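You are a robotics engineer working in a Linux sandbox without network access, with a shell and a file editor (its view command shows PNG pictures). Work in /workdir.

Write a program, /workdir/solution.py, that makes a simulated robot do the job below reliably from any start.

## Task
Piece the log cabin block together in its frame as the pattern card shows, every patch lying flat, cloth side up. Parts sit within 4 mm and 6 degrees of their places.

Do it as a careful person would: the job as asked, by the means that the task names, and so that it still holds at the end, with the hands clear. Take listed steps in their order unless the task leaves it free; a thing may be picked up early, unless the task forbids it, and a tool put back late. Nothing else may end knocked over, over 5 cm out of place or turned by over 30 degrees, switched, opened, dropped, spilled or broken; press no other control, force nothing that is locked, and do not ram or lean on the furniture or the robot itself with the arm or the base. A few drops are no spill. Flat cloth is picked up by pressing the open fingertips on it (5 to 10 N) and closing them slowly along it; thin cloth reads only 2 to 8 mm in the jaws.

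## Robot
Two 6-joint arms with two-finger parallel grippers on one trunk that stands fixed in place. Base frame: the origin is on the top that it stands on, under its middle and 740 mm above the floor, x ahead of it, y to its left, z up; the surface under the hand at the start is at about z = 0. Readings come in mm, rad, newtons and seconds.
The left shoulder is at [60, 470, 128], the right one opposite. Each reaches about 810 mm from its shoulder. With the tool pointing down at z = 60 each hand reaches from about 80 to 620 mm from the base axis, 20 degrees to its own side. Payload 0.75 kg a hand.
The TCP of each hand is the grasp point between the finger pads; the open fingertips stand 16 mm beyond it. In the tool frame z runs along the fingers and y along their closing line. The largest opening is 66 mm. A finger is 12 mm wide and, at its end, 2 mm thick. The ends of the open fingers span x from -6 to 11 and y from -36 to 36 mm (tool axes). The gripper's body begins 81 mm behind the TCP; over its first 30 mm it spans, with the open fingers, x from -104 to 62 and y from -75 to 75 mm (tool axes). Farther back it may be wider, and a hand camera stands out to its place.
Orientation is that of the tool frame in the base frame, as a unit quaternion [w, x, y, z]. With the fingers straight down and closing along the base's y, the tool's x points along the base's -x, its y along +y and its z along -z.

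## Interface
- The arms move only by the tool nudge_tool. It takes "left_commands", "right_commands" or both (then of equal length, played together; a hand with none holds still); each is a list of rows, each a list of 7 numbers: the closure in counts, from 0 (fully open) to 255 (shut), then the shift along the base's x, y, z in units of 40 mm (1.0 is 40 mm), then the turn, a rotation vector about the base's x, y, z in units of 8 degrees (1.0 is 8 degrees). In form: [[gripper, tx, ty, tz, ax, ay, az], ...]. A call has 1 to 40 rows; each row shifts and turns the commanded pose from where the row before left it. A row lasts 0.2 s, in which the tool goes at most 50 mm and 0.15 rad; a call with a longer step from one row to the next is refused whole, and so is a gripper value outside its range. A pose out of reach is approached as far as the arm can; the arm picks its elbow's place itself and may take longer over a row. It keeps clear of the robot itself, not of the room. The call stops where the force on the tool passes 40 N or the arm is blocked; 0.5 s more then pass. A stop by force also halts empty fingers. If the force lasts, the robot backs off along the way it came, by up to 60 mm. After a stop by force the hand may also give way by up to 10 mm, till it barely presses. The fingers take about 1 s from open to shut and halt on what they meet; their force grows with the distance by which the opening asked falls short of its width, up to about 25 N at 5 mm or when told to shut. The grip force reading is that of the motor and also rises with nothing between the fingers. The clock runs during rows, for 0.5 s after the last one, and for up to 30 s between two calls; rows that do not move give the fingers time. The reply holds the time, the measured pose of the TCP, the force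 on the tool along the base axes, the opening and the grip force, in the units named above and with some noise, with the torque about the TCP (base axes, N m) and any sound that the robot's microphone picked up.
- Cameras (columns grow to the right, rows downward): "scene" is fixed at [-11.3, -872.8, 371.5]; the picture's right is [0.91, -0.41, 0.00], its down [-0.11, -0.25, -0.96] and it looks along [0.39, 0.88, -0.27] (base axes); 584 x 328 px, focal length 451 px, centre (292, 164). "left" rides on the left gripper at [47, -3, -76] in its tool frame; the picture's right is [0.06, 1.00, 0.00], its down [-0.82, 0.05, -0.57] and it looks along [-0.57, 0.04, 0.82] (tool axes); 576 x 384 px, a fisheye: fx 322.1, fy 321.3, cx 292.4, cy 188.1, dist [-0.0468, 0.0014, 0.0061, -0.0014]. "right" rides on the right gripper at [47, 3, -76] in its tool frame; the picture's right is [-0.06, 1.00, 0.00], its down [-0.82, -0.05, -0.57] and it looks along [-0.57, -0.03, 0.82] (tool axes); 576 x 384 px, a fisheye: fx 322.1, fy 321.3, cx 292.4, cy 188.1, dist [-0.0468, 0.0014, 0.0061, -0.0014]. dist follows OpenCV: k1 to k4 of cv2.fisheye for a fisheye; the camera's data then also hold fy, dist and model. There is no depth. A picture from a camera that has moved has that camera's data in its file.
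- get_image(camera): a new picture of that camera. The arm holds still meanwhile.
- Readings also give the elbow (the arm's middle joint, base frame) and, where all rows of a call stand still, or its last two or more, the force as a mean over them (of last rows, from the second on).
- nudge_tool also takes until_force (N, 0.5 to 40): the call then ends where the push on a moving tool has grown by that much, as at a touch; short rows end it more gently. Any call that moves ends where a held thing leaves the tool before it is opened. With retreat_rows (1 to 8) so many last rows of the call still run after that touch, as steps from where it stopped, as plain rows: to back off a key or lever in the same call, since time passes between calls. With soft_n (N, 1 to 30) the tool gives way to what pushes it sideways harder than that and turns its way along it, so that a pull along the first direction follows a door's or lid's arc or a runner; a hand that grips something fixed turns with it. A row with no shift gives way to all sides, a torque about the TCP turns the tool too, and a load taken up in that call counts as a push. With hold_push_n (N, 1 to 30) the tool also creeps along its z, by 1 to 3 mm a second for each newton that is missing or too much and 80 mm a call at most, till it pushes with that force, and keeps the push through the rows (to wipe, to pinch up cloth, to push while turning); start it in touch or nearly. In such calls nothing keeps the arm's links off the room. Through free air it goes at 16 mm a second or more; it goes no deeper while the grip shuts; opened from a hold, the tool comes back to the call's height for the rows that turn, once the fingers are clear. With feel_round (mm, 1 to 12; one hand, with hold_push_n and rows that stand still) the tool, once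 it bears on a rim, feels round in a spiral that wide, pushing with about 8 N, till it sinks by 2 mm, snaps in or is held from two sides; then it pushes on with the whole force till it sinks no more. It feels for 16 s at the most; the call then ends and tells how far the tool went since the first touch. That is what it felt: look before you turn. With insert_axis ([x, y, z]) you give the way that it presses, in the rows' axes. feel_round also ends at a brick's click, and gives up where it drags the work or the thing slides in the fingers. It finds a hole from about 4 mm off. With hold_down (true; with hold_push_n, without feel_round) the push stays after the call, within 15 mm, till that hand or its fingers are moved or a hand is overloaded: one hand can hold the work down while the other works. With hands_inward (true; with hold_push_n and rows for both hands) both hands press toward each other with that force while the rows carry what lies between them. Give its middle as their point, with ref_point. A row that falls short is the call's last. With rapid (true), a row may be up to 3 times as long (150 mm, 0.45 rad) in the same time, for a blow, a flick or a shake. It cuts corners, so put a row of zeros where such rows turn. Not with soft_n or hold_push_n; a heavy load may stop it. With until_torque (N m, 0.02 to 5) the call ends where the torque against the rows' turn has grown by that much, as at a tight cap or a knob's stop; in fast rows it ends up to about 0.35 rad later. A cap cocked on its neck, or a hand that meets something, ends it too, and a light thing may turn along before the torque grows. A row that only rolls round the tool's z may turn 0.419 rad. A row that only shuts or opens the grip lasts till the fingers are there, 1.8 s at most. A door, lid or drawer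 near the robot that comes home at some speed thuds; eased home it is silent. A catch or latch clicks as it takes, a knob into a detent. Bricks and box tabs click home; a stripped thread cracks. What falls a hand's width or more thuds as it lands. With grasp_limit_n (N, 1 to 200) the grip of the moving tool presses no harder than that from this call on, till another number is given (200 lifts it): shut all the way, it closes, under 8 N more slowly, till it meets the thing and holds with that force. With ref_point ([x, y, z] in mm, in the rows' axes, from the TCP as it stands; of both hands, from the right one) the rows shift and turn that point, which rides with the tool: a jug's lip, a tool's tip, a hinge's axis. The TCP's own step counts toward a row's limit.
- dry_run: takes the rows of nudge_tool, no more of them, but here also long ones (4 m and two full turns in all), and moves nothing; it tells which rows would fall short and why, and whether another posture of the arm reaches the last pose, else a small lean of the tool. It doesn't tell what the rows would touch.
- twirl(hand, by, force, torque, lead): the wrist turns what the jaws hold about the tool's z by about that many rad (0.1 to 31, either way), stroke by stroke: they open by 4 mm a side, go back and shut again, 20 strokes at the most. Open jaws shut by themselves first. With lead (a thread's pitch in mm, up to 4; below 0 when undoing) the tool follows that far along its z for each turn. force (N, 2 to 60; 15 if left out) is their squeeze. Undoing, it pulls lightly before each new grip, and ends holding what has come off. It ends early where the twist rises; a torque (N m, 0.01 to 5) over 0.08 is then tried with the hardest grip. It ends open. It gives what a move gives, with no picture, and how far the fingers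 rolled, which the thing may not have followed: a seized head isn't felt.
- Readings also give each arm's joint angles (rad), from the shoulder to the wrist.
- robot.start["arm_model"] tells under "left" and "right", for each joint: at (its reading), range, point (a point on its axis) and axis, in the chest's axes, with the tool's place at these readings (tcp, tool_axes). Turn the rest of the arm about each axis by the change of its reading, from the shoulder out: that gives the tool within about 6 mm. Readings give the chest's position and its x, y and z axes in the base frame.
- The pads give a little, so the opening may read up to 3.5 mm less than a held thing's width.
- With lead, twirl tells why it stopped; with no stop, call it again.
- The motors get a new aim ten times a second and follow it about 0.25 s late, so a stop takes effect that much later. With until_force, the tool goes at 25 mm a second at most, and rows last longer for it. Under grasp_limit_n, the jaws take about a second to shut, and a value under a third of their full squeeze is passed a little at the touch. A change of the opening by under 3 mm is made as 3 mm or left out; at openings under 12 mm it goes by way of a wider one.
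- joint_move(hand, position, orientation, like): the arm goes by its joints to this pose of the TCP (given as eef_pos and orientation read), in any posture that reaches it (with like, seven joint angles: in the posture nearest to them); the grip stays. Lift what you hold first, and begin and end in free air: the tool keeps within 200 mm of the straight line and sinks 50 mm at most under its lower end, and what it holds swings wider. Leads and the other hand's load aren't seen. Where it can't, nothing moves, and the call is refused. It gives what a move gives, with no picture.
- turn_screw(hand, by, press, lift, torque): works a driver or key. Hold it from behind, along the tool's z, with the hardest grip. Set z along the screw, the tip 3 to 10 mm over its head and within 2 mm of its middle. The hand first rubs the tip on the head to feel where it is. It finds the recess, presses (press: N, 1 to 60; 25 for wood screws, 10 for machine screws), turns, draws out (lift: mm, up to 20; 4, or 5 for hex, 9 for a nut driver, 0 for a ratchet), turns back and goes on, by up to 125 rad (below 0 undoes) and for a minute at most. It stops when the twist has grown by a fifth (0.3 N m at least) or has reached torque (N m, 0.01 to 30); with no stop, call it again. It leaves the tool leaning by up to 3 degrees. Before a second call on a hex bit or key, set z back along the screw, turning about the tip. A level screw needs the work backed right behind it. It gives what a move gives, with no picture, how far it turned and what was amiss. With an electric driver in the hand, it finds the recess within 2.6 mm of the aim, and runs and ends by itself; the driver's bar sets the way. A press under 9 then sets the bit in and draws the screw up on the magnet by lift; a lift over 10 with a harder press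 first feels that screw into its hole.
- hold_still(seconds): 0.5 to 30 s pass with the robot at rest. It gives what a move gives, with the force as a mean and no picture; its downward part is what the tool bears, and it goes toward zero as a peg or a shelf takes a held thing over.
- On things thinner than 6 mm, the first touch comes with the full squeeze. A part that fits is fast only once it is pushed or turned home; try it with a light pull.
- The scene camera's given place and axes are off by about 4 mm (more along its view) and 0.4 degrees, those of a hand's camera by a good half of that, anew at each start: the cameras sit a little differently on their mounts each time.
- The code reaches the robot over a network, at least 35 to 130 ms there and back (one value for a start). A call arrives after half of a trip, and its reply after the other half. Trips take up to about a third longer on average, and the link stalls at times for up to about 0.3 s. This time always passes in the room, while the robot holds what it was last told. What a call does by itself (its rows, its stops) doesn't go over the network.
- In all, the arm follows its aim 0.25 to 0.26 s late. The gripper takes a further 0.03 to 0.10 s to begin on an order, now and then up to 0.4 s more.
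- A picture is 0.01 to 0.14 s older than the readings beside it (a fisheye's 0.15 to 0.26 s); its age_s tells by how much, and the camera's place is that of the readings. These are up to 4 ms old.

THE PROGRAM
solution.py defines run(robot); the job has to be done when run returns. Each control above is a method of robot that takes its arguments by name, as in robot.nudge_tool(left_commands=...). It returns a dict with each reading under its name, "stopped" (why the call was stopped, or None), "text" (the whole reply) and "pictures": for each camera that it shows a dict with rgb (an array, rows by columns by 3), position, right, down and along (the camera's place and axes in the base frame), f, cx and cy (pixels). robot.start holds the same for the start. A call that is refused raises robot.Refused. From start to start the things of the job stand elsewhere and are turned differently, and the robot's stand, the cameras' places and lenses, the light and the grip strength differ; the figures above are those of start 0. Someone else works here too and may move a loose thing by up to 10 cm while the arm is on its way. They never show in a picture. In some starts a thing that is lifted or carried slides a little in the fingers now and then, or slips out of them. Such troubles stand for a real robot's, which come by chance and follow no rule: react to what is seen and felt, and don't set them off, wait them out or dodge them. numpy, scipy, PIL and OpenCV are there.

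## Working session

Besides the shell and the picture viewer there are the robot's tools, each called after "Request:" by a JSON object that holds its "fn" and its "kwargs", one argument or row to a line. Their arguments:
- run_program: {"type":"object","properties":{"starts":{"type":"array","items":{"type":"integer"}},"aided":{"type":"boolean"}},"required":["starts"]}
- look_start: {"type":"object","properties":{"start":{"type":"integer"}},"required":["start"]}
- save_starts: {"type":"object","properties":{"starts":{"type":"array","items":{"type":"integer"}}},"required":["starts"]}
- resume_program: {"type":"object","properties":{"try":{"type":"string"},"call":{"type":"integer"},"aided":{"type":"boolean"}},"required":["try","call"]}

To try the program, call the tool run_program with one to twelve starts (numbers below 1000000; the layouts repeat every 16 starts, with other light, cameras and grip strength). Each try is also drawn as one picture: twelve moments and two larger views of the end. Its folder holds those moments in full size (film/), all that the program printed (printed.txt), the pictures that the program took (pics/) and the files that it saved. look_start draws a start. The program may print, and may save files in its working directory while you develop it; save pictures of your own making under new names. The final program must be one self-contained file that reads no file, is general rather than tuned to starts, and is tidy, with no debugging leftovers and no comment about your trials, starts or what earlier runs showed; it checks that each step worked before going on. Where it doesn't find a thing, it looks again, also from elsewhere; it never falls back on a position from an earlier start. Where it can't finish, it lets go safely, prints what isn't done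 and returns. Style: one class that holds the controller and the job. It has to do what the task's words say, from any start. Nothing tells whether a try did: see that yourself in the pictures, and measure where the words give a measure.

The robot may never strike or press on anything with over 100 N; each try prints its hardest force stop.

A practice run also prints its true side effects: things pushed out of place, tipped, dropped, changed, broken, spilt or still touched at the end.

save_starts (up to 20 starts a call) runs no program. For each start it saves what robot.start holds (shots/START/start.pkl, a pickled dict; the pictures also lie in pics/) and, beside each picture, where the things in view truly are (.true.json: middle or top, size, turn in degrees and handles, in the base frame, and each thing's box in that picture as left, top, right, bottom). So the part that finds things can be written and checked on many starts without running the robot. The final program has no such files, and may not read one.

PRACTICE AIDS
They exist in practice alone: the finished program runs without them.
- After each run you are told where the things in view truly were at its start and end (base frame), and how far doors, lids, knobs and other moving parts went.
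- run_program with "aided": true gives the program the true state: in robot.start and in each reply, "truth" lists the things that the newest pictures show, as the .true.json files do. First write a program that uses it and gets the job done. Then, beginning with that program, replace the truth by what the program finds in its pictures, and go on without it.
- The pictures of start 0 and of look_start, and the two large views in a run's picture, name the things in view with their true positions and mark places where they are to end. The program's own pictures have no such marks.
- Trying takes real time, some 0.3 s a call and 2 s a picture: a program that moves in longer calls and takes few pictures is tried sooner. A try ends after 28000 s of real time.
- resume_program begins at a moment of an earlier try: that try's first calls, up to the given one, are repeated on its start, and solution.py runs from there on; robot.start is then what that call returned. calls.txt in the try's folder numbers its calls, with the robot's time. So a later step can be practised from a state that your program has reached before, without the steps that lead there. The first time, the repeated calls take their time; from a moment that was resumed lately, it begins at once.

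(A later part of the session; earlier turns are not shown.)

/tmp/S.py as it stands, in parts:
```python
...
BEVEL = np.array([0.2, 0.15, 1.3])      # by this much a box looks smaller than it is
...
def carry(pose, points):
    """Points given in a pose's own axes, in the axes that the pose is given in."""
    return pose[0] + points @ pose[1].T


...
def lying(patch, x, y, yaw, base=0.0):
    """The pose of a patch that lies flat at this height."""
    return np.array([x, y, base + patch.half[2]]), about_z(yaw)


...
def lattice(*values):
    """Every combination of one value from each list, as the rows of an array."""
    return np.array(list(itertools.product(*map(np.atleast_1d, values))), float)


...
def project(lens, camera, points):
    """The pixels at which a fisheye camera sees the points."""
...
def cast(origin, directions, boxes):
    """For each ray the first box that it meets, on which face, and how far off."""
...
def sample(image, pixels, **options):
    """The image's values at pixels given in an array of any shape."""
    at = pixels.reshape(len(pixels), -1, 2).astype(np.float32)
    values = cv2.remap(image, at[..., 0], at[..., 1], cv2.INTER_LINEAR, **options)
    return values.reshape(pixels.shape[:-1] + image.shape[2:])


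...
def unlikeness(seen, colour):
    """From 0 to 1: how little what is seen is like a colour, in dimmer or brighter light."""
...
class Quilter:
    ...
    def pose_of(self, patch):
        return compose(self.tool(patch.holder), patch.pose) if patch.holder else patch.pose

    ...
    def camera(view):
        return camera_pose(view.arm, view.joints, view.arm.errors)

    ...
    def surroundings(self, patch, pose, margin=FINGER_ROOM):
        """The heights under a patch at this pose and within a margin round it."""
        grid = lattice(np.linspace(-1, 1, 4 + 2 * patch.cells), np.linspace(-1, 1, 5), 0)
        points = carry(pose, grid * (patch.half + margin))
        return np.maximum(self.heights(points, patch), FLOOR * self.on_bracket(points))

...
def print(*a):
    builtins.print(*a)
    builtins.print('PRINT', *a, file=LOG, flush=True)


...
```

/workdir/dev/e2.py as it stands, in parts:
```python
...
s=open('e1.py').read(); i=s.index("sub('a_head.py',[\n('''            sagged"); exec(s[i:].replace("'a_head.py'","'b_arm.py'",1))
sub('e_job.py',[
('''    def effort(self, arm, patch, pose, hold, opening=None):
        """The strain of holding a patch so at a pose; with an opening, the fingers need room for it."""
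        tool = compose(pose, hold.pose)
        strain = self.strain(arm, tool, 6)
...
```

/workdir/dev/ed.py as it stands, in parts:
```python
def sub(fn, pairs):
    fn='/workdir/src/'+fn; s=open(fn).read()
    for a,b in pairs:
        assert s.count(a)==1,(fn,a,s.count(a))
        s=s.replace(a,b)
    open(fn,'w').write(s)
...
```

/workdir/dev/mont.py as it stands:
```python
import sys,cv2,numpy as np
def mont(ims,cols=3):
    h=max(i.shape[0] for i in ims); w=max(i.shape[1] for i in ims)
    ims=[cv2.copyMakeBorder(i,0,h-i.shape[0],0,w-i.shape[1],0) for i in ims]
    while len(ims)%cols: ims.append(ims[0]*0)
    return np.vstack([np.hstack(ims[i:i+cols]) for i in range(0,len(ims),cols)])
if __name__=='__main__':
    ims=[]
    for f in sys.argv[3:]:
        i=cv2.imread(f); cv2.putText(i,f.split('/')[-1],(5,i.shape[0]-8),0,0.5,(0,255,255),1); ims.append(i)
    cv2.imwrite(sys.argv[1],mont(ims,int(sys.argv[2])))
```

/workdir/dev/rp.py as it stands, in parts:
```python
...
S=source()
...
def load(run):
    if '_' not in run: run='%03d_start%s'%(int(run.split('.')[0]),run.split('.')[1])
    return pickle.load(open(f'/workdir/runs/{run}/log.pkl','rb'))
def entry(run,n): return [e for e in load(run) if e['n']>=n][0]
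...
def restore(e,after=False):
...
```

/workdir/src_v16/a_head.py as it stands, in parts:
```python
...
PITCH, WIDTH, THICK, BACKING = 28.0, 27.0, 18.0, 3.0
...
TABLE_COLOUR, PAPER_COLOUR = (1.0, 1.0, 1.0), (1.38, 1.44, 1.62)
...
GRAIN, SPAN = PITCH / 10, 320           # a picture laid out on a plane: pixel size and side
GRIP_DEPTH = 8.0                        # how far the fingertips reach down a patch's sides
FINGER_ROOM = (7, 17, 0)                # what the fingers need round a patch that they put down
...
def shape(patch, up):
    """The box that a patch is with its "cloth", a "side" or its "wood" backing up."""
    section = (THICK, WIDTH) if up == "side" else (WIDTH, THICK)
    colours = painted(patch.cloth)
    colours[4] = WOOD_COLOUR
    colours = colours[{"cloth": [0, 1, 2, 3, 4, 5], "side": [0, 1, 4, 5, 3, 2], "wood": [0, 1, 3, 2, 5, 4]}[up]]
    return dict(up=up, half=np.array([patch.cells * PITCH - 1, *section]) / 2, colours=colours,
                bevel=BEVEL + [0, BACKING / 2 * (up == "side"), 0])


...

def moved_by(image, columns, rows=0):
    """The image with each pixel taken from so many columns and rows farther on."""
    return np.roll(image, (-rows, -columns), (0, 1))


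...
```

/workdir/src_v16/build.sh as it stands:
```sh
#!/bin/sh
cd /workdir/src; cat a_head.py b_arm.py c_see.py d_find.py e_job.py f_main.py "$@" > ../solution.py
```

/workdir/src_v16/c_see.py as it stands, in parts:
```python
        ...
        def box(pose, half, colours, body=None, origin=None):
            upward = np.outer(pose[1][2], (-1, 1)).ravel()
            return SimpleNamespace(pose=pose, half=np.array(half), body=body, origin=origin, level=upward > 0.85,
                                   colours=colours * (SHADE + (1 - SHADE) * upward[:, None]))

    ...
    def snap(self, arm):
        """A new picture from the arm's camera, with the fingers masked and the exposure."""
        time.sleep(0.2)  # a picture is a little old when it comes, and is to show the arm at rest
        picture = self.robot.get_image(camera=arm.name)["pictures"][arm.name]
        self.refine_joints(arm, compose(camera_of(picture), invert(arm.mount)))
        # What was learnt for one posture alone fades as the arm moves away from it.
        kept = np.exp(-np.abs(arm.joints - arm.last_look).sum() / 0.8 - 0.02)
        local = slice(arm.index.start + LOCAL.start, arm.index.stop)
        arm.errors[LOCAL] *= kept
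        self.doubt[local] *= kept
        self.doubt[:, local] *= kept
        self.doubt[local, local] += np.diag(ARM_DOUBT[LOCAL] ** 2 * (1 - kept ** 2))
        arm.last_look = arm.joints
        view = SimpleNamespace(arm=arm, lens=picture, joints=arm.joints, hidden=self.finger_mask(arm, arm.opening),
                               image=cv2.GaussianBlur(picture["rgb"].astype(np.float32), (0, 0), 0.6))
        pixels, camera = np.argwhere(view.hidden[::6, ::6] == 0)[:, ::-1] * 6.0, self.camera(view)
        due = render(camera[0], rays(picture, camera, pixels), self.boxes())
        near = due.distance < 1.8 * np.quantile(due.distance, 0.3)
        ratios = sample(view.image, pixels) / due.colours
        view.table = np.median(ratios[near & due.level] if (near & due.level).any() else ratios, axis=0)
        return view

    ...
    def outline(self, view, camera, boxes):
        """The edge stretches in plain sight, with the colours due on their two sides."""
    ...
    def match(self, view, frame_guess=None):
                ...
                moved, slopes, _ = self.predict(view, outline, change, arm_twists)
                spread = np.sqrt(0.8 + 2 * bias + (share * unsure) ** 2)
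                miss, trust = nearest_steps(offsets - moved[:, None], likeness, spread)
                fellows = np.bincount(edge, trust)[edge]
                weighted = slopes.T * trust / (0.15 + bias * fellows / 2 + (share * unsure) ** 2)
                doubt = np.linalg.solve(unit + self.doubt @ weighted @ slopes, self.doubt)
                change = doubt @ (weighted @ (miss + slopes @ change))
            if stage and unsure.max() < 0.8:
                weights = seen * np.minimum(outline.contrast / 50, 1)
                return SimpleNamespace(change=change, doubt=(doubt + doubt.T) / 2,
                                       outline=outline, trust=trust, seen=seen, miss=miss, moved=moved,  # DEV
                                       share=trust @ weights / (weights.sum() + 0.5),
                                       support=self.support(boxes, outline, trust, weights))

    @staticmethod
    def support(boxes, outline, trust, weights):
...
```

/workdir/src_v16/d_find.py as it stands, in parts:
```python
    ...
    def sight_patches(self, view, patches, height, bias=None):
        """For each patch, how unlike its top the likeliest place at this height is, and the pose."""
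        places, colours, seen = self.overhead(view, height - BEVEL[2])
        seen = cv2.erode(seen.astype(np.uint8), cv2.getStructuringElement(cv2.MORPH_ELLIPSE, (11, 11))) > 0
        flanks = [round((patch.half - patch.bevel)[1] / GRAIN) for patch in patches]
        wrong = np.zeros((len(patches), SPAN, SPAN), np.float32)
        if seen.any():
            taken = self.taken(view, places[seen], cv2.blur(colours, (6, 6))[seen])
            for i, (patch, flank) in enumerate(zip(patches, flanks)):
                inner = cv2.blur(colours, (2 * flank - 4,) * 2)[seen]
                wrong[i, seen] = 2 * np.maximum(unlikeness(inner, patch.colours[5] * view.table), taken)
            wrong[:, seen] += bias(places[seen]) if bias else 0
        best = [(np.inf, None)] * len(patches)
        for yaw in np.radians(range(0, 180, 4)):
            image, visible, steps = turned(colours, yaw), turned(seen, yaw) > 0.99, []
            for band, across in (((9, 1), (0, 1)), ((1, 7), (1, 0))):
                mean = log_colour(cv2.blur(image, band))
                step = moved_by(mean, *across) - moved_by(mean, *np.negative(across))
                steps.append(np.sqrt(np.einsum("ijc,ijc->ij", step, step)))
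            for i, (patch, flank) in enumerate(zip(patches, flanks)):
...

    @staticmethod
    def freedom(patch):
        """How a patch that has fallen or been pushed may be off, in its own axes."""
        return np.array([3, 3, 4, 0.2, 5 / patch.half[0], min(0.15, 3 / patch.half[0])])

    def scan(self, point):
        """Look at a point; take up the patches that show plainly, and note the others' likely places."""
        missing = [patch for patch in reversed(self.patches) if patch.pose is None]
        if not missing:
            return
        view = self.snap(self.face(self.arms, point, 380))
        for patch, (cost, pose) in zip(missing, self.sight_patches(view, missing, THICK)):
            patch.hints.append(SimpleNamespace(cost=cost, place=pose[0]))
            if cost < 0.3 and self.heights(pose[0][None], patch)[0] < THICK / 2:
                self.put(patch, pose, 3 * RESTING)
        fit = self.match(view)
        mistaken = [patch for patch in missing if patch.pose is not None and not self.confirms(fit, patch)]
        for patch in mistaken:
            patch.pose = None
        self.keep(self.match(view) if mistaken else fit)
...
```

```bash
cd /workdir/dev; cat > pr1.py <<'E'
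from rp import *
import random
def cells(q,view,patch,pose,boxes):
    cam=q.camera(view)
    along,across=14*patch.cells,8
    top=np.dstack(np.meshgrid(np.arange(-along,along)+.5,range(-across,across+1),patch.half[2]-S.BEVEL[2]))
    pts=S.carry(pose,top); pix=S.project(view.lens,cam,pts)
    col=S.sample(view.image,pix)
    spoilt=S.sample(view.hidden,pix,borderValue=1)|(col[...,1]>245)|(np.abs(top[...,0])>patch.half[0]-2)
    clear=cv2.dilate(spoilt.astype(np.uint8),np.ones((3,11),np.uint8),borderValue=1)==0
    light=cv2.GaussianBlur(col.mean(-1),(0,0),0.9)
    d=light-cv2.blur(light,(9,1))
    out=[]
    for c in range(patch.cells):
        sl=slice(28*c,28*c+28); m=clear[:,sl]
        if m.sum()<120: continue
        p=pts[8,28*c+14]; dist=np.linalg.norm(p-cam[0]); u=(p-cam[0])/dist
        if S.cast(cam[0],u[None],boxes)[2][0]<dist-3: continue
        x=d[:,sl][m]; mean=light[:,sl][m].mean()
        step=np.linalg.norm(pix[8,28*c+15]-pix[8,28*c+14]); step2=np.linalg.norm(pix[9,28*c+14]-pix[8,28*c+14])
        out.append((dist,step,step2,mean,np.quantile(np.abs(x),0.7),np.sqrt((x**2).mean()),np.quantile(np.abs(x),0.9),np.quantile(np.abs(x),0.5)))
    return out
rows=[]
runs=sorted(glob.glob('/workdir/runs/03[458]_start*'))[int(sys.argv[1])::2]
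for r in runs:
    run=r.split('/')[-1]; L=[e for e in load(run) if 'after' in e and e['n']>30]
    for e in L[::3]:
        q,view=restore(e,True)
        if 'block' not in e['truth']: continue
        off=q.frame.pose[0]-np.array(e['truth']['block']['centre'])*[1,1,0]
        boxes=q.boxes()
        for p in q.patches:
            if p.pose is None or p.up!='cloth' or p.name not in e['truth']: continue
            pose=q.pose_of(p); t=e['truth'][p.name]
            if np.linalg.norm(pose[0]-off-t['centre'])>5 or t['tilt']>5: continue
            for x in cells(q,view,p,pose,boxes): rows.append((run,e['n'],p.name,1,*x))
        p=q.P['beige']; cam=q.camera(view); c=cam[0]+cam[1][:,2]*cam[0][2]/max(0.3,-cam[1][2,2])
        for k in range(3):
            pose=S.lying(p,c[0]+random.gauss(0,50),c[1]+random.gauss(0,50),random.uniform(0,3.14))
            if abs(pose[0][0]-380)>200 or abs(pose[0][1])>330: continue
            h=q.surroundings(p,pose,(10,10,0))
            if h.max()<9:
                for x in cells(q,view,p,pose,boxes): rows.append((run,e['n'],'floor' if h.min()>7 else 'table',0,*x))
pickle.dump(rows,open('/tmp/pr1_%s.pkl'%sys.argv[1],'wb'))
E
(python3 pr1.py 0 & python3 pr1.py 1; wait); cat > pr2.py <<'E'
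import pickle,numpy as np
np.set_printoptions(suppress=True,precision=2,linewidth=200)
rows=sum((pickle.load(open('/tmp/pr1_%d.pkl'%i,'rb')) for i in (0,1)),[])
N=np.array([r[2] for r in rows]); X=np.array([r[4:] for r in rows]); res=np.minimum(X[:,1],X[:,2])
for name in ('beige','cream','white','yellow','pink','table','floor'):
    for lo,hi in ((0.5,0.8),(0.8,1.0),(1.0,1.3),(1.3,1.8),(1.8,9)):
        m=(N==name)&(res>=lo)&(res<hi)
        if m.sum()>5:
            qs=[0,1,5,50] if name not in('table','floor') else [50,80,90,97]
            print('%-6s'%name,lo,hi,'%4d'%m.sum(),'q70',np.percentile(X[m,4],qs),'rel',np.percentile(100*X[m,4]/X[m,3],qs),'q90rel',np.percentile(100*X[m,6]/X[m,3],qs))
E
python3 pr2.py
```

```text
beige  0.5 0.8  446 q70 [0.31 0.51 0.76 1.42] rel [0.15 0.31 0.49 0.91] q90rel [0.28 0.51 0.8  1.55]
beige  0.8 1.0  229 q70 [0.8  1.07 1.27 2.21] rel [0.59 0.63 0.84 1.38] q90rel [1.08 1.23 1.48 2.55]
beige  1.0 1.3  570 q70 [1.64 1.89 2.22 3.08] rel [1.05 1.33 1.61 2.11] q90rel [2.06 2.31 2.96 4.26]
beige  1.3 1.8  510 q70 [1.58 1.77 2.01 3.02] rel [1.19 1.65 1.84 2.29] q90rel [2.52 3.5  3.95 4.89]
beige  1.8 9  482 q70 [1.51 1.72 1.99 3.3 ] rel [1.93 2.1  2.21 2.6 ] q90rel [4.4  4.66 5.06 5.97]
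cream  0.5 0.8   32 q70 [0.88 0.92 1.02 2.05] rel [0.44 0.45 0.48 1.01] q90rel [0.63 0.69 0.91 1.49]
cream  0.8 1.0   33 q70 [1.57 1.65 1.86 2.62] rel [0.84 0.84 0.96 1.35] q90rel [1.37 1.38 1.55 2.1 ]
cream  1.0 1.3   29 q70 [1.73 1.77 1.92 2.99] rel [0.85 0.86 0.93 1.55] q90rel [1.34 1.39 1.56 2.44]
cream  1.3 1.8   29 q70 [2.13 2.18 2.4  3.3 ] rel [1.38 1.45 1.65 1.86] q90rel [2.31 2.36 2.58 3.4 ]
cream  1.8 9   92 q70 [1.84 2.   2.27 3.16] rel [1.65 1.68 1.77 2.11] q90rel [2.97 3.1  3.21 3.94]
white  0.5 0.8  238 q70 [0.24 0.48 0.78 2.62] rel [0.1  0.23 0.36 1.24] q90rel [0.24 0.42 0.62 1.96]
white  0.8 1.0  205 q70 [1.81 1.88 2.19 3.39] rel [0.97 0.98 1.07 1.72] q90rel [1.31 1.52 1.69 2.73]
white  1.0 1.3  152 q70 [1.74 2.1  2.81 4.21] rel [0.76 0.99 1.48 2.23] q90rel [1.2  1.56 2.51 3.75]
white  1.3 1.8  272 q70 [2.57 2.7  3.42 4.76] rel [1.1  1.26 2.2  2.74] q90rel [1.89 2.21 3.85 5.  ]
white  1.8 9  516 q70 [2.53 3.   3.41 4.83] rel [1.85 2.11 2.47 3.  ] q90rel [3.34 4.23 4.72 5.55]
yellow 0.5 0.8  107 q70 [0.33 0.4  0.63 1.23] rel [0.25 0.31 0.43 0.83] q90rel [0.46 0.53 0.65 1.28]
yellow 0.8 1.0   92 q70 [0.83 1.12 1.44 2.07] rel [0.6  0.76 0.91 1.43] q90rel [0.89 1.04 1.54 2.5 ]
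yellow 1.0 1.3   46 q70 [1.72 1.75 1.87 2.44] rel [1.05 1.06 1.12 1.63] q90rel [1.76 1.81 1.93 3.01]
yellow 1.3 1.8   76 q70 [2.05 2.22 2.36 2.74] rel [1.42 1.51 1.65 1.99] q90rel [2.77 2.91 3.11 3.97]
yellow 1.8 9  245 q70 [0.67 1.66 1.86 2.59] rel [0.35 1.58 2.01 2.34] q90rel [0.74 3.93 4.52 5.04]
pink   0.5 0.8  123 q70 [0.26 0.43 0.52 1.13] rel [0.13 0.24 0.29 0.69] q90rel [0.21 0.41 0.5  1.15]
pink   0.8 1.0  125 q70 [1.18 1.42 1.45 2.06] rel [0.61 0.66 0.77 1.2 ] q90rel [0.99 1.15 1.27 2.1 ]
pink   1.0 1.3  124 q70 [1.4  1.6  1.73 2.25] rel [0.71 0.8  0.94 1.31] q90rel [1.24 1.39 1.65 2.54]
pink   1.3 1.8  226 q70 [1.75 1.96 2.1  2.52] rel [1.12 1.19 1.28 1.59] q90rel [2.15 2.3  2.58 3.32]
pink   1.8 9  447 q70 [1.06 1.47 1.75 2.41] rel [0.48 0.87 1.22 1.72] q90rel [0.8  2.44 2.72 3.82]
table  0.5 0.8  272 q70 [0.91 1.39 1.71 4.07] rel [0.56 0.85 1.16 3.01] q90rel [0.82 1.26 2.15 5.08]
table  0.8 1.0  188 q70 [0.91 1.48 2.66 4.64] rel [0.56 0.91 1.59 2.84] q90rel [0.84 1.26 2.99 6.05]
table  1.0 1.3  183 q70 [0.93 1.41 2.41 5.12] rel [0.62 0.96 1.83 3.34] q90rel [0.91 1.32 3.66 6.22]
table  1.3 1.8  115 q70 [0.9  1.31 1.45 1.75] rel [0.62 0.94 1.07 1.42] q90rel [0.89 1.3  1.54 2.57]
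table  1.8 9  105 q70 [1.31 3.02 3.8  5.29] rel [0.92 2.49 3.17 4.38] q90rel [1.38 5.29 5.89 7.77]
```

```bash
cd /workdir/dev; cat > pr1.py <<'E'
from rp import *
import random
def maps(view):
    light=view.image.mean(-1); out=[]
    for a,b in ((0.5,2.5),(0.8,3),(1.1,4)):
        out.append(100*(1-(cv2.GaussianBlur(light,(0,0),a)+10)/(cv2.GaussianBlur(light,(0,0),b)+10)))
    return np.dstack(out)
G=S.lattice(np.arange(-7,7.1),np.arange(-7,7.1),0)
def cells(q,view,M,patch,pose,boxes,bare=False):
    cam=q.camera(view); out=[]
    for c in np.arange(-patch.half[0]+11,patch.half[0]-10.9,14):
        pts=S.carry(pose,G+[c,0,patch.half[2]-1.3]); pix=S.project(view.lens,cam,pts)
        if S.sample(view.hidden,pix,borderValue=1).any(): continue
        p=pts[[0,14,112,210,224]]; dist=np.linalg.norm(p-cam[0],axis=1); u=(p-cam[0])/dist[:,None]
        first,face,d=S.cast(cam[0],u,boxes)
        if (d<dist-3).any(): continue
        if bare and (len(set(first))>1 or boxes[first[0]].pose[0][2]>1): continue
        col=S.sample(view.image,pix)
        if (col[:,1]>245).any(): continue
        res=min(np.linalg.norm(pix[0]-pix[14]),np.linalg.norm(pix[0]-pix[210]))/14
        x=S.sample(M,pix)
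        out.append((dist[2],res,S.unlikeness(col.mean(0),patch.cloth*view.table),*np.quantile(x,0.9,axis=0),*np.quantile(x,0.95,axis=0),*np.quantile(np.abs(M[view.hidden==0]),0.3,axis=0)))
    return out
rows=[]
runs=sorted(glob.glob('/workdir/runs/03[458]_start*'))[int(sys.argv[1])::2]
for r in runs:
    run=r.split('/')[-1]; L=[e for e in load(run) if 'after' in e and e['n']>30]
    for k,e in enumerate(L):
        if 'block' not in e['truth'] or 'beige' not in e['truth']: continue
        if k%3 and e['n']>200: continue
        q,view=restore(e,True); M=maps(view)
        off=q.frame.pose[0]-np.array(e['truth']['block']['centre'])*[1,1,0]
        boxes=q.boxes()
        p=q.P['beige']
        if p.pose is not None and p.up=='cloth':
            pose=q.pose_of(p); t=e['truth'][p.name]
            if np.linalg.norm(pose[0]-off-t['centre'])<5 and t['tilt']<5:
                for x in cells(q,view,M,p,pose,boxes): rows.append((run,e['n'],p.name,1,*x))
        cam=q.camera(view); c=cam[0]+cam[1][:,2]*cam[0][2]/max(0.3,-cam[1][2,2])
        if any(o.pose is None for o in q.patches): continue
        for k in range(2):
            pose=S.lying(p,c[0]+random.gauss(0,50),c[1]+random.gauss(0,50),random.uniform(0,3.14))
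            if abs(pose[0][0]-380)>200 or abs(pose[0][1])>330: continue
            for x in cells(q,view,M,p,pose,boxes,True): rows.append((run,e['n'],'table',0,*x))
pickle.dump(rows,open('/tmp/pr1_%s.pkl'%sys.argv[1],'wb'))
E
time (python3 pr1.py 0 & python3 pr1.py 1; wait); cat > pr2.py <<'E'
import pickle,numpy as np
np.set_printoptions(suppress=True,precision=1,linewidth=200)
rows=sum((pickle.load(open('/tmp/pr1_%d.pkl'%i,'rb')) for i in (0,1)),[])
N=np.array([r[2] for r in rows]); X=np.array([r[4:] for r in rows]); res=X[:,1]
for lo,hi in ((0.5,0.8),(0.8,1.0),(1.0,1.3),(1.3,1.8),(1.8,3),(3,9)):
    for name in ('beige','table'):
        m=(N==name)&(res>=lo)&(res<hi)
        if name=='table': m&=X[:,2]<0.5
        qs=[0,1,5,50] if name=='beige' else [50,80,90,97]
        print('%-6s'%name,lo,hi,'%4d'%m.sum(),*[np.percentile(X[m,k],qs) for k in (3,4,5,6,7,8)])
print(np.percentile(X[N=='beige',2],[50,90,99])*10, np.percentile(X[:,9:],[1,50,99],axis=0)*10)
E
python3 pr2.py
```

```text
beige  0.5 0.8 1264 [-3.1 -0.3  0.3  2. ] [-6.1 -1.4 -0.7  1.2] [-12.7  -4.3  -2.8  -0.1] [-2.6  0.   0.7  2.7] [-5.2 -1.1 -0.3  1.7] [-11.8  -4.   -2.3   0.3]
table  0.5 0.8 1705 [0.9 1.3 1.5 2.2] [0.9 1.3 1.5 2.4] [1.  1.4 1.6 3.1] [1.1 1.5 1.8 2.9] [1.1 1.5 1.8 3. ] [1.2 1.6 1.9 3.6]
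beige  0.8 1.0  902 [1.1 1.9 2.3 3.7] [0.7 1.3 1.7 3.1] [-0.8  0.2  0.7  2.2] [1.7 2.5 3.  5.4] [1.1 1.9 2.3 4.3] [-0.1  0.7  1.2  3.1]
table  0.8 1.0 2030 [0.9 1.1 1.3 1.7] [0.9 1.2 1.4 1.8] [1.  1.4 1.6 2.3] [1.1 1.4 1.6 2.2] [1.1 1.4 1.6 2.3] [1.2 1.6 1.9 3.1]
beige  1.0 1.3 1981 [1.8 2.7 3.1 4.3] [1.9 2.4 2.9 4. ] [1.1 1.8 2.2 3.5] [3.7 4.2 4.9 7.1] [3.  3.6 4.2 6.2] [1.9 2.6 3.2 5. ]
table  1.0 1.3 2315 [0.8 1.  1.2 1.6] [0.8 1.1 1.3 1.9] [1.  1.3 1.6 3.1] [0.9 1.3 1.5 2.7] [1.  1.3 1.6 3.6] [1.2 1.6 1.9 5.3]
beige  1.3 1.8 1009 [-0.   1.   1.9  3.4] [1.1 2.  2.7 4. ] [2.5 2.9 3.3 4.4] [4.3 5.1 5.5 7.6] [4.7 5.1 5.8 7.4] [3.9 4.8 5.4 7.1]
table  1.3 1.8 1241 [0.6 0.9 1.1 2.7] [0.7 0.9 1.1 3. ] [0.8 1.2 1.4 4.5] [0.8 1.2 1.5 5.2] [0.8 1.2 1.5 5.4] [1.  1.4 1.8 7.6]
beige  1.8 3 1133 [0.1 0.2 0.4 1.2] [0.2 0.3 0.7 2.1] [0.9 1.4 2.1 3.8] [1.7 3.  3.9 6.7] [2.7 4.2 4.9 7.5] [4.6 6.  6.7 8.6]
table  1.8 3  967 [0.6 0.9 1.1 2.1] [0.6 0.8 1.1 2.8] [0.6 1.  1.2 4.7] [0.7 1.2 1.5 5. ] [0.7 1.1 1.4 6.6] [0.8 1.2 1.6 8. ]
beige  3 9  244 [0.2 0.3 0.3 0.8] [0.2 0.3 0.3 0.7] [0.1 0.2 0.4 1.1] [0.8 1.4 1.8 3.7] [1.7 2.  2.8 4.7] [3.6 4.1 4.7 6.7]
real	1m34.206s
user	3m0.328s
sys	0m1.603s
Traceback (most recent call last):
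  File "/workdir/dev/pr2.py", line 10, in <module>
    print('%-6s'%name,lo,hi,'%4d'%m.sum(),*[np.percentile(X[m,k],qs) for k in (3,4,5,6,7,8)])
                                            ~~~~~~~~~~~~~^^^^^^^^^^^
IndexError: index -1 is out of bounds for axis 0 with size 0
```

```bash
cd /workdir/dev; python3 - <<'E'
from ed import *
sub('a_head.py',[("""                bevel=BEVEL + [0, BACKING / 2 * (up == "side"), 0])
""","""                bevel=BEVEL + [0, BACKING / 2 * (up == "side"), 0],
                faint=up == "cloth" and np.allclose(patch.cloth, TABLE_COLOUR, atol=0.15))
"""),
("""def moved_by(image""",'''def spots_in(image):
    """By what share each pixel is darker than its surroundings, as the dots of a print are."""
    fine, coarse = (cv2.GaussianBlur(image.mean(-1) + 10, (0, 0), sigma) for sigma in (0.8, 3.5))
    return 1 - fine / coarse


def moved_by(image''')])
sub('c_see.py',[("""        pixels, camera = np.argwhere(view.hidden[::6, ::6] == 0)""","""        view.spots = spots_in(view.image)
        pixels, camera = np.argwhere(view.hidden[::6, ::6] == 0)"""),
("""                weights = seen * np.minimum(outline.contrast / 50, 1)
                return SimpleNamespace(change=change, doubt=(doubt + doubt.T) / 2,
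""","""                weights = seen * np.minimum(outline.contrast / 50, 1)
                support = self.support(boxes, outline, trust, weights)
                for patch in self.patches:
                    if patch.faint and patch.name in support and self.print_strays(view, camera, boxes, patch) >= 1:
                        support[patch.name] = [0] * 4
                return SimpleNamespace(change=change, doubt=(doubt + doubt.T) / 2, support=support,
"""),
("""                                       share=trust @ weights / (weights.sum() + 0.5),
                                       support=self.support(boxes, outline, trust, weights))
""","""                                       share=trust @ weights / (weights.sum() + 0.5))
"""),
("""    @staticmethod
    def confirms(fit""",'''    @staticmethod
    def print_strays(view, camera, boxes, patch):
        """In how many places a patch's print is missing; where it runs on past an end counts half."""
        own, strays = [box.body is patch for box in boxes].index(True), 0
        for along in np.arange(-patch.cells - 2, patch.cells + 3) * PITCH / 2:
            points = carry(boxes[own].pose, SWATCH + [along, 0, boxes[own].half[2]])
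            pixels = project(view.lens, camera, points).astype(np.float32)
            if min(cv2.minAreaRect(pixels)[1]) < 14 or sample(view.hidden, pixels, borderValue=1).any():
                continue
            colour, spots = sample(view.image, pixels).mean(0), np.quantile(sample(view.spots, pixels), 0.95)
            shown = set(cast(camera[0], points[::7] - camera[0], boxes)[0])
            if shown == {own}:
                strays += spots < 0.018 and colour[1] < 245
            elif all(boxes[i].pose[0][2] < 1 for i in shown):
                strays += 0.5 * (spots > 0.035 and unlikeness(colour, patch.cloth * view.table) < 0.5)
        return strays

    @staticmethod
    def confirms(fit''')])
sub('a_head.py',[("""GRIP_DEPTH = 8.0 ""","""SWATCH = np.array(list(itertools.product(range(-7, 8), range(-7, 8), [0])))  # a piece of a patch's top
GRIP_DEPTH = 8.0 """)])
sub('d_find.py',[("""            for i, (patch, flank) in enumerate(zip(patches, flanks)):
                inner = cv2.blur(colours, (2 * flank - 4,) * 2)[seen]
                wrong[i, seen] = 2 * np.maximum(unlikeness(inner, patch.colours[5] * view.table), taken)
""","""            spots = sample(cv2.dilate(view.spots, np.ones((9, 9))), project(view.lens, self.camera(view), places[seen]))
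            plain = np.interp(spots, (0.025, 0.045), (0.3, 0))
            for i, (patch, flank) in enumerate(zip(patches, flanks)):
                unlike = unlikeness(cv2.blur(colours, (2 * flank - 4,) * 2)[seen], patch.colours[5] * view.table)
                wrong[i, seen] = 2 * np.max([unlike, taken, plain * patch.faint], axis=0)
""")])
E
cat > pr3.py <<'E'
from rp import *
rows=[]
runs=sorted(sum((glob.glob('/workdir/runs/%s_start*'%r) for r in sys.argv[2:]),[]))[int(sys.argv[1])::2]
for r in runs:
    run=r.split('/')[-1]
    for e in load(run):
        if 'block' not in e['truth'] or 'beige' not in e['truth'] or 'after' not in e or e['n']<30: continue
        st=e['state']; p=[p for p in st['patches'] if p.name=='beige'][0]
        if p.pose is None or p.up!='cloth': continue
        if e['n']>220 and e['n']%3 and np.hypot(*(np.array(e['truth']['beige']['centre'])-e['truth']['block']['centre']-[85,-14,0])[:2])<4 and not p.unsure: continue
        q,view=restore(e,True); p=q.P['beige']
        if p.pose is None: continue
        off=q.frame.pose[0]-np.array(e['truth']['block']['centre'])*[1,1,0]
        err=np.linalg.norm(q.pose_of(p)[0]-off-e['truth']['beige']['centre'])
        rows.append((run,e['n'],round(err),q.print_strays(view,q.camera(view),q.boxes(),p),bool(p.holder)))
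pickle.dump(rows,open('/tmp/pr3_%s.pkl'%sys.argv[1],'wb'))
E
time (python3 pr3.py 0 034 035 038 & python3 pr3.py 1 034 035 038; wait); python3 - <<'E'
import pickle,collections
rows=sum((pickle.load(open('/tmp/pr3_%d.pkl'%i,'rb')) for i in (0,1)),[])
print(collections.Counter(float(r[3]) for r in rows if r[2]<8))
print([(r[0],r[1],r[2],float(r[3]),r[4]) for r in rows if r[2]<8 and r[3]>=1])
print([(r[0][-2:],r[1],r[2],float(r[3])) for r in rows if r[2]>=8])
E
```

```text
Counter({0.0: 2135, 0.5: 37})
[]
[('86', 135, 282, 0.0), ('86', 156, 94, 2.5), ('02', 150, 278, 0.0), ('75', 112, 239, 0.0), ('75', 132, 93, 1.0), ('81', 132, 361, 0.0), ('91', 111, 239, 0.0), ('97', 116, 353, 0.0), ('97', 135, 67, 0.5), ('97', 143, 67, 0.0), ('97', 145, 67, 0.0), ('97', 157, 67, 4.0), ('97', 159, 68, 2.0), ('97', 161, 68, 4.0), ('97', 168, 67, 3.0), ('97', 170, 68, 4.0), ('97', 172, 68, 3.0), ('97', 174, 68, 4.0), ('97', 183, 60, 3.0), ('97', 186, 60, 3.0), ('97', 188, 59, 3.0), ('97', 212, 56, 3.0), ('97', 217, 56, 2.0), ('97', 219, 57, 3.0), ('97', 221, 55, 3.0), ('97', 224, 56, 0.0), ('97', 230, 57, 0.0), ('97', 232, 57, 0.0), ('97', 244, 54, 3.0), ('97', 247, 54, 3.0), ('97', 255, 57, 3.0), ('97', 258, 57, 2.0), ('97', 262, 58, 3.0), ('97', 265, 58, 3.0), ('97', 272, 58, 0.0), ('97', 285, 58, 3.0), ('97', 287, 57, 3.0), ('97', 290, 57, 2.0), ('97', 292, 57, 3.0), ('97', 301, 59, 3.0), ('97', 303, 58, 3.0), ('97', 306, 58, 2.0), ('97', 308, 58, 3.0), ('97', 319, 58, 3.0), ('97', 322, 58, 1.0), ('97', 324, 58, 2.0), ('97', 326, 58, 3.0), ('97', 337, 59, 1.0), ('97', 342, 58, 2.0), ('97', 344, 58, 3.0)]
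real	0m42.791s
user	1m19.288s
sys	0m1.815s
```

```bash
cd /workdir/dev; cat > pr4.py <<'E'
from rp import *
for n in map(int,sys.argv[2:]):
    e=entry(sys.argv[1],n); q,view=restore(e,True); patch=q.P['beige']; camera=q.camera(view); boxes=q.boxes()
    own=[box.body is patch for box in boxes].index(True); print(n,end=': ')
    for along in np.arange(-patch.cells - 2, patch.cells + 3) * 14:
        points = S.carry(boxes[own].pose, S.SWATCH + [along, 0, boxes[own].half[2]])
        pixels = S.project(view.lens, camera, points).astype(np.float32)
        vis=S.sample(view.hidden, pixels, borderValue=1)==0
        if vis.mean()>0.1:
            shown = set(S.cast(camera[0], points[::7] - camera[0], boxes)[0])
            print('%d[v%.0f r%.0f s%.1f %s u%.1f]'%(along,100*vis.mean(),min(cv2.minAreaRect(pixels)[1]),100*np.quantile(S.sample(view.spots,pixels)[vis],0.95),'own' if shown=={own} else 'bare' if all(boxes[i].pose[0][2]<1 for i in shown) else 'mix',S.unlikeness(S.sample(view.image,pixels)[vis].mean(0),patch.cloth*view.table)),end=' ')
    print()
E
python3 pr4.py 038_start97 135 143 145 224 230 232; python3 pr4.py 035_start86 135 138 150 153 156
```

```text
135: -112[v100 r14 s8.6 bare u0.0] -98[v100 r16 s7.5 bare u0.1] -84[v100 r18 s8.4 mix u0.1] -70[v100 r20 s9.5 own u0.1] -56[v100 r23 s12.3 own u0.1] -42[v100 r25 s13.8 own u0.1] -28[v100 r28 s13.2 own u0.1] -14[v100 r31 s11.8 own u0.1] 0[v100 r34 s12.8 own u0.2] 14[v100 r36 s14.2 own u0.1] 28[v100 r38 s6.9 own u0.3] 42[v39 r38 s0.9 own u0.4] 
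143: -42[v69 r49 s0.9 own u0.1] -28[v100 r48 s2.4 own u0.1] -14[v100 r45 s3.4 own u0.2] 0[v100 r40 s11.7 own u0.3] 14[v100 r35 s10.3 own u0.4] 28[v100 r30 s9.7 own u0.3] 42[v100 r26 s9.4 own u0.1] 56[v100 r22 s10.8 own u0.1] 70[v100 r19 s10.2 own u0.1] 84[v100 r16 s8.9 mix u0.1] 98[v100 r14 s6.8 mix u0.1] 112[v100 r12 s6.9 mix u0.2] 
145: -42[v64 r49 s1.2 own u0.1] -28[v100 r48 s2.5 own u0.1] -14[v100 r45 s4.7 own u0.2] 0[v100 r41 s9.1 own u0.3] 14[v100 r35 s9.4 own u0.4] 28[v100 r30 s8.4 own u0.3] 42[v100 r26 s7.7 own u0.1] 56[v100 r22 s7.8 own u0.0] 70[v100 r19 s9.0 own u0.1] 84[v100 r16 s8.6 mix u0.1] 98[v100 r14 s8.5 bare u0.1] 112[v100 r12 s6.3 mix u0.1] 
224: -42[v36 r38 s1.2 own u0.1] -28[v100 r38 s10.7 own u0.1] -14[v100 r37 s9.2 own u0.0] 0[v100 r35 s9.5 own u0.1] 14[v100 r32 s11.1 own u0.0] 28[v100 r29 s11.2 own u0.1] 42[v100 r26 s10.6 own u0.1] 56[v100 r23 s9.6 own u0.1] 70[v100 r20 s9.0 own u0.1] 84[v100 r18 s9.2 mix u0.1] 98[v100 r16 s9.1 mix u0.1] 112[v100 r14 s7.9 mix u0.1] 
230: -42[v55 r51 s1.1 own u0.1] -28[v100 r50 s3.5 own u0.1] -14[v100 r47 s5.5 own u0.2] 0[v100 r42 s7.4 own u0.3] 14[v100 r36 s6.6 own u0.4] 28[v100 r31 s9.2 own u0.3] 42[v100 r26 s11.5 own u0.1] 56[v100 r22 s10.1 own u0.0] 70[v100 r18 s9.0 own u0.1] 84[v100 r16 s9.3 mix u0.1] 98[v100 r14 s8.9 mix u0.1] 112[v100 r12 s7.9 mix u0.1] 
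232: -42[v54 r51 s1.6 own u0.1] -28[v100 r50 s3.3 own u0.1] -14[v100 r47 s7.6 own u0.1] 0[v100 r42 s7.0 own u0.3] 14[v100 r36 s5.5 own u0.4] 28[v100 r31 s8.5 own u0.3] 42[v100 r26 s10.2 own u0.1] 56[v100 r22 s7.9 own u0.1] 70[v100 r19 s8.2 own u0.1] 84[v100 r16 s8.0 mix u0.1] 98[v100 r14 s8.3 bare u0.1] 112[v100 r12 s7.6 mix u0.1] 
135: 
138: -42[v22 r34 s8.4 own u0.3] -28[v100 r34 s7.2 own u0.3] -14[v100 r34 s6.6 own u0.1] 0[v100 r32 s6.2 own u0.1] 14[v100 r30 s10.0 own u0.0] 28[v100 r28 s10.7 own u0.0] 42[v100 r25 s8.8 own u0.0] 56[v100 r23 s8.9 own u0.0] 70[v100 r20 s7.6 own u0.0] 84[v100 r18 s6.2 mix u0.1] 98[v100 r16 s1.4 bare u0.4] 112[v100 r15 s1.2 bare u0.4] 
150: -98[v70 r17 s0.9 bare u0.4] -84[v100 r17 s7.1 mix u0.2] -70[v100 r17 s6.4 own u0.0] -56[v100 r17 s6.9 own u0.0] -42[v100 r17 s6.7 own u0.0] -28[v100 r17 s6.5 own u0.0] -14[v100 r17 s7.0 own u0.1] 0[v100 r17 s7.0 own u0.1] 14[v100 r17 s6.7 own u0.1] 28[v100 r17 s7.1 own u0.1] 42[v100 r16 s6.9 own u0.1] 56[v100 r15 s6.3 own u0.1] 70[v100 r15 s6.0 own u0.1] 84[v100 r14 s3.6 mix u0.2] 98[v100 r13 s1.0 bare u0.5] 112[v100 r13 s1.3 bare u0.4] 
153: -112[v100 r10 s1.5 bare u0.4] -98[v100 r11 s1.0 bare u0.4] -84[v100 r11 s2.6 mix u0.2] -70[v100 r12 s3.5 own u0.0] -56[v100 r13 s4.3 own u0.1] -42[v100 r14 s5.2 own u0.1] -28[v100 r15 s5.8 own u0.1] -14[v100 r16 s6.1 own u0.1] 0[v100 r17 s5.3 own u0.1] 14[v100 r18 s5.6 own u0.1] 28[v100 r19 s6.5 own u0.1] 42[v100 r19 s5.8 own u0.1] 56[v100 r20 s6.3 own u0.1] 70[v100 r21 s6.9 own u0.1] 84[v100 r21 s11.4 mix u0.2] 98[v100 r21 s1.5 bare u0.4] 112[v22 r21 s1.0 bare u0.4] 
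156: -112[v100 r14 s5.4 bare u0.0] -98[v100 r15 s6.6 bare u0.1] -84[v100 r18 s7.3 mix u0.1] -70[v100 r20 s6.9 own u0.1] -56[v100 r23 s8.0 own u0.2] -42[v100 r26 s9.2 own u0.3] -28[v100 r29 s11.7 own u0.2] -14[v100 r32 s8.3 own u0.2] 0[v100 r35 s5.9 own u0.3] 14[v100 r38 s1.1 own u0.3] 28[v100 r39 s1.0 own u0.3] 42[v37 r39 s0.8 own u0.4] 
```

```bash
cd /workdir/dev; python3 - <<'E'
from ed import *
sub('c_see.py',[("""            if min(cv2.minAreaRect(pixels)[1]) < 14 or sample(view.hidden, pixels, borderValue=1).any():
                continue
            colour, spots = sample(view.image, pixels).mean(0), np.quantile(sample(view.spots, pixels), 0.95)
""","""            clear = pixels[sample(view.hidden, pixels, borderValue=1) == 0]
            if min(cv2.minAreaRect(pixels)[1]) < 13.5 or len(clear) < len(pixels) / 3:
                continue
            colour, spots = sample(view.image, clear).mean(0), np.quantile(sample(view.spots, clear), 0.96)
""")])
E
cat > pr5.py <<'E'
import pickle,collections
rows=sum((pickle.load(open('/tmp/pr3_%d.pkl'%i,'rb')) for i in (0,1)),[])
print(collections.Counter(float(r[3]) for r in rows if r[2]<8))
print([(r[0],r[1],r[2],float(r[3]),r[4]) for r in rows if r[2]<8 and r[3]>=1])
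print([(r[0][-2:],r[1],r[2],float(r[3])) for r in rows if r[2]>=8 and r[3]<1])
E
ls -d ../runs/0[23]*_start* | sed 's/.*runs\///; s/_start.*//' | uniq -c | tr '\n' ' '; (python3 pr3.py 0 028 029 030 034 035 038 & python3 pr3.py 1 028 029 030 034 035 038; wait); python3 pr5.py
```

```text
      1 020       1 021       1 022       4 023       6 024       6 025       1 026       1 027       1 028       7 029      12 030      12 031       3 032       1 033      12 034      12 035       1 036       1 037      12 038 Counter({0.0: 2730, 0.5: 48})
[]
[('86', 135, 282, 0.0), ('02', 150, 278, 0.0), ('81', 132, 361, 0.0), ('91', 111, 239, 0.0), ('97', 116, 353, 0.0), ('97', 272, 58, 0.0)]Traceback (most recent call last):
  File "/workdir/dev/pr3.py", line 6, in <module>
    for e in load(run):
             ~~~~^^^^^
  File "/workdir/dev/rp.py", line 12, in load
    return pickle.load(open(f'/workdir/runs/{run}/log.pkl','rb'))
                       ~~~~^^^^^^^^^^^^^^^^^^^^^^^^^^^^^^^^^^^^^
FileNotFoundError: [Errno 2] No such file or directory: '/workdir/runs/028_start45/log.pkl'
```

```bash
cd /workdir/dev; rm /tmp/pr3_*; (python3 pr3.py 0 029 030 034 035 038 & python3 pr3.py 1 029 030 034 035 038; wait); python3 pr5.py; ls; sed -n 1,40p id*.py | head -80
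```

```text
Counter({0.0: 3243, 0.5: 64})
[]
[('81', 132, 361, 0.0), ('91', 111, 239, 0.0), ('97', 116, 353, 0.0), ('97', 272, 58, 0.0), ('86', 135, 282, 0.0), ('02', 150, 278, 0.0)]
a1.py
a2.py
a3.py
acc.py
c2.py
cams0.pkl
cams1.pkl
cams5.pkl
cams9.pkl
camsb0.pkl
camsb1.pkl
camsb5.pkl
camsb9.pkl
common.py
dr.py
e1.py
e2.py
e3.py
e4.py
ed.py
eng.py
fake.py
ft.py
ft2.py
ft3.py
ft4.py
ft5.py
key.sh
kin.py
log.pkl
mkstate.py
mont.py
pr1.py
pr2.py
pr3.py
pr4.py
pr5.py
rp.py
rq.py
rs.py
say.txt
st15.pkl
sweep.sh
t1.py
t10.py
t11.py
t12.py
t13.py
t14.py
t15.py
t16.py
t17.py
t18.py
t19.py
t2.pkl
t2.py
t20.py
t3.py
t4.py
t5.py
t6.py
t7.py
t8.py
t9.py
tl.py
u1.py
u2.py
u3.py
u4.py
u5.py
v0.py
w1.py
w2.py
w3.py
w4.py
w5.py
w6.py
w7.py
w8.py
w9.py
y1.py
y2.py
y3.py
y4.py
y5.py
y6.py
z1.py
z2.py
z3.py
z4.py
z5.py
z6.py
z7.py
z8.pysed: can't read id*.py: No such file or directory
```

```bash
cd /workdir/dev; grep -l idents *.py; cat $(grep -l idents *.py | tail -1)
```

```text
mkstate.py
y6.py
"""all recorded identify calls -> trials with features"""
import os; os.environ['OMP_NUM_THREADS']='1'; os.environ['OPENBLAS_NUM_THREADS']='1'
from y3 import *
from types import SimpleNamespace as NS
import multiprocessing as mp, re
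cv2.setNumThreads(1)
def cases(run):
    out=[]; r='%03d_start%s'%(int(run.split('.')[0]),run.split('.')[1]); seen=set()
    for n,name,point in pickle.load(open(f'/workdir/runs/{r}/idents.pkl','rb')):
        es=[e for e in load(run) if e['n']>n][:3]
        t=es[-1]['truth'][name]; key=(name,tuple(np.round(np.array(t['centre'])/8)),tuple(np.round(point/60)))
        if key in seen or sum(k[:2]==key[:2] for k in seen)>=4: continue
        seen.add(key); out.append((run,name,[e['n'] for e in es],point))
    return out
def work(c):
    run,name,ns,point=c; q,vs,es=views_of(run,ns); p=q.P[name]; p.pose=None; t=es[-1]['truth'][name]
    off=q.frame.pose[0]-np.r_[es[-1]['truth']['block']['centre'][:2],0]; true=np.array(t['centre'])+off
    T=[q.try_out(p,NS(cost=.5,up='cloth',pose=q.slot_pose(p)),vs)]; done=[]
    for v in list(vs):
        G=q.guesses(v,p,point); G+=q.guesses(v,p,point,[G[0].pose])
        for g in G:
            if g.cost>1.4 or any(g.up==d.up and np.allclose(g.pose[0],d.pose[0],atol=4) and abs(S.wrap(S.yaw_of(g.pose[1])-S.yaw_of(d.pose[1]),np.pi))<.05 for d in done): continue
            done.append(g)
            for spin,roll in ([(0,0),(np.pi,0),(0,-.7),(np.pi,-.7),(0,.7),(np.pi,.7)] if g.up=='side' else [(0,0)]):
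                top=np.array([0,0,13.5 if roll else 0]); R=g.pose[1]@S.about_z(spin)@S.turn([roll,0,0])
                x=q.try_out(p,NS(cost=g.cost,up=g.up,pose=(g.pose[0]+top-R@top,R)),vs); x.roll=roll; T.append(x)
        vs=vs[1:]+vs[:1]
    return c,true,t,[vars(x) for x in T]
if __name__=='__main__':
    C=[c for r in sys.argv[2:] for c in cases(r)]; C.append(('16.1','beige',[173,176,178],np.array([440.,-100,20]))); C.append(('16.6','yellow',[74,77,80],np.array([500.,260,20])));  C.append(('16.6','beige',[109,112,115],np.array([350.,180,20]))); print(len(C),flush=True)
    with mp.Pool(os.cpu_count()) as P: R=P.map(work,C,1)
    pickle.dump(R,open(sys.argv[1],'wb'))
```

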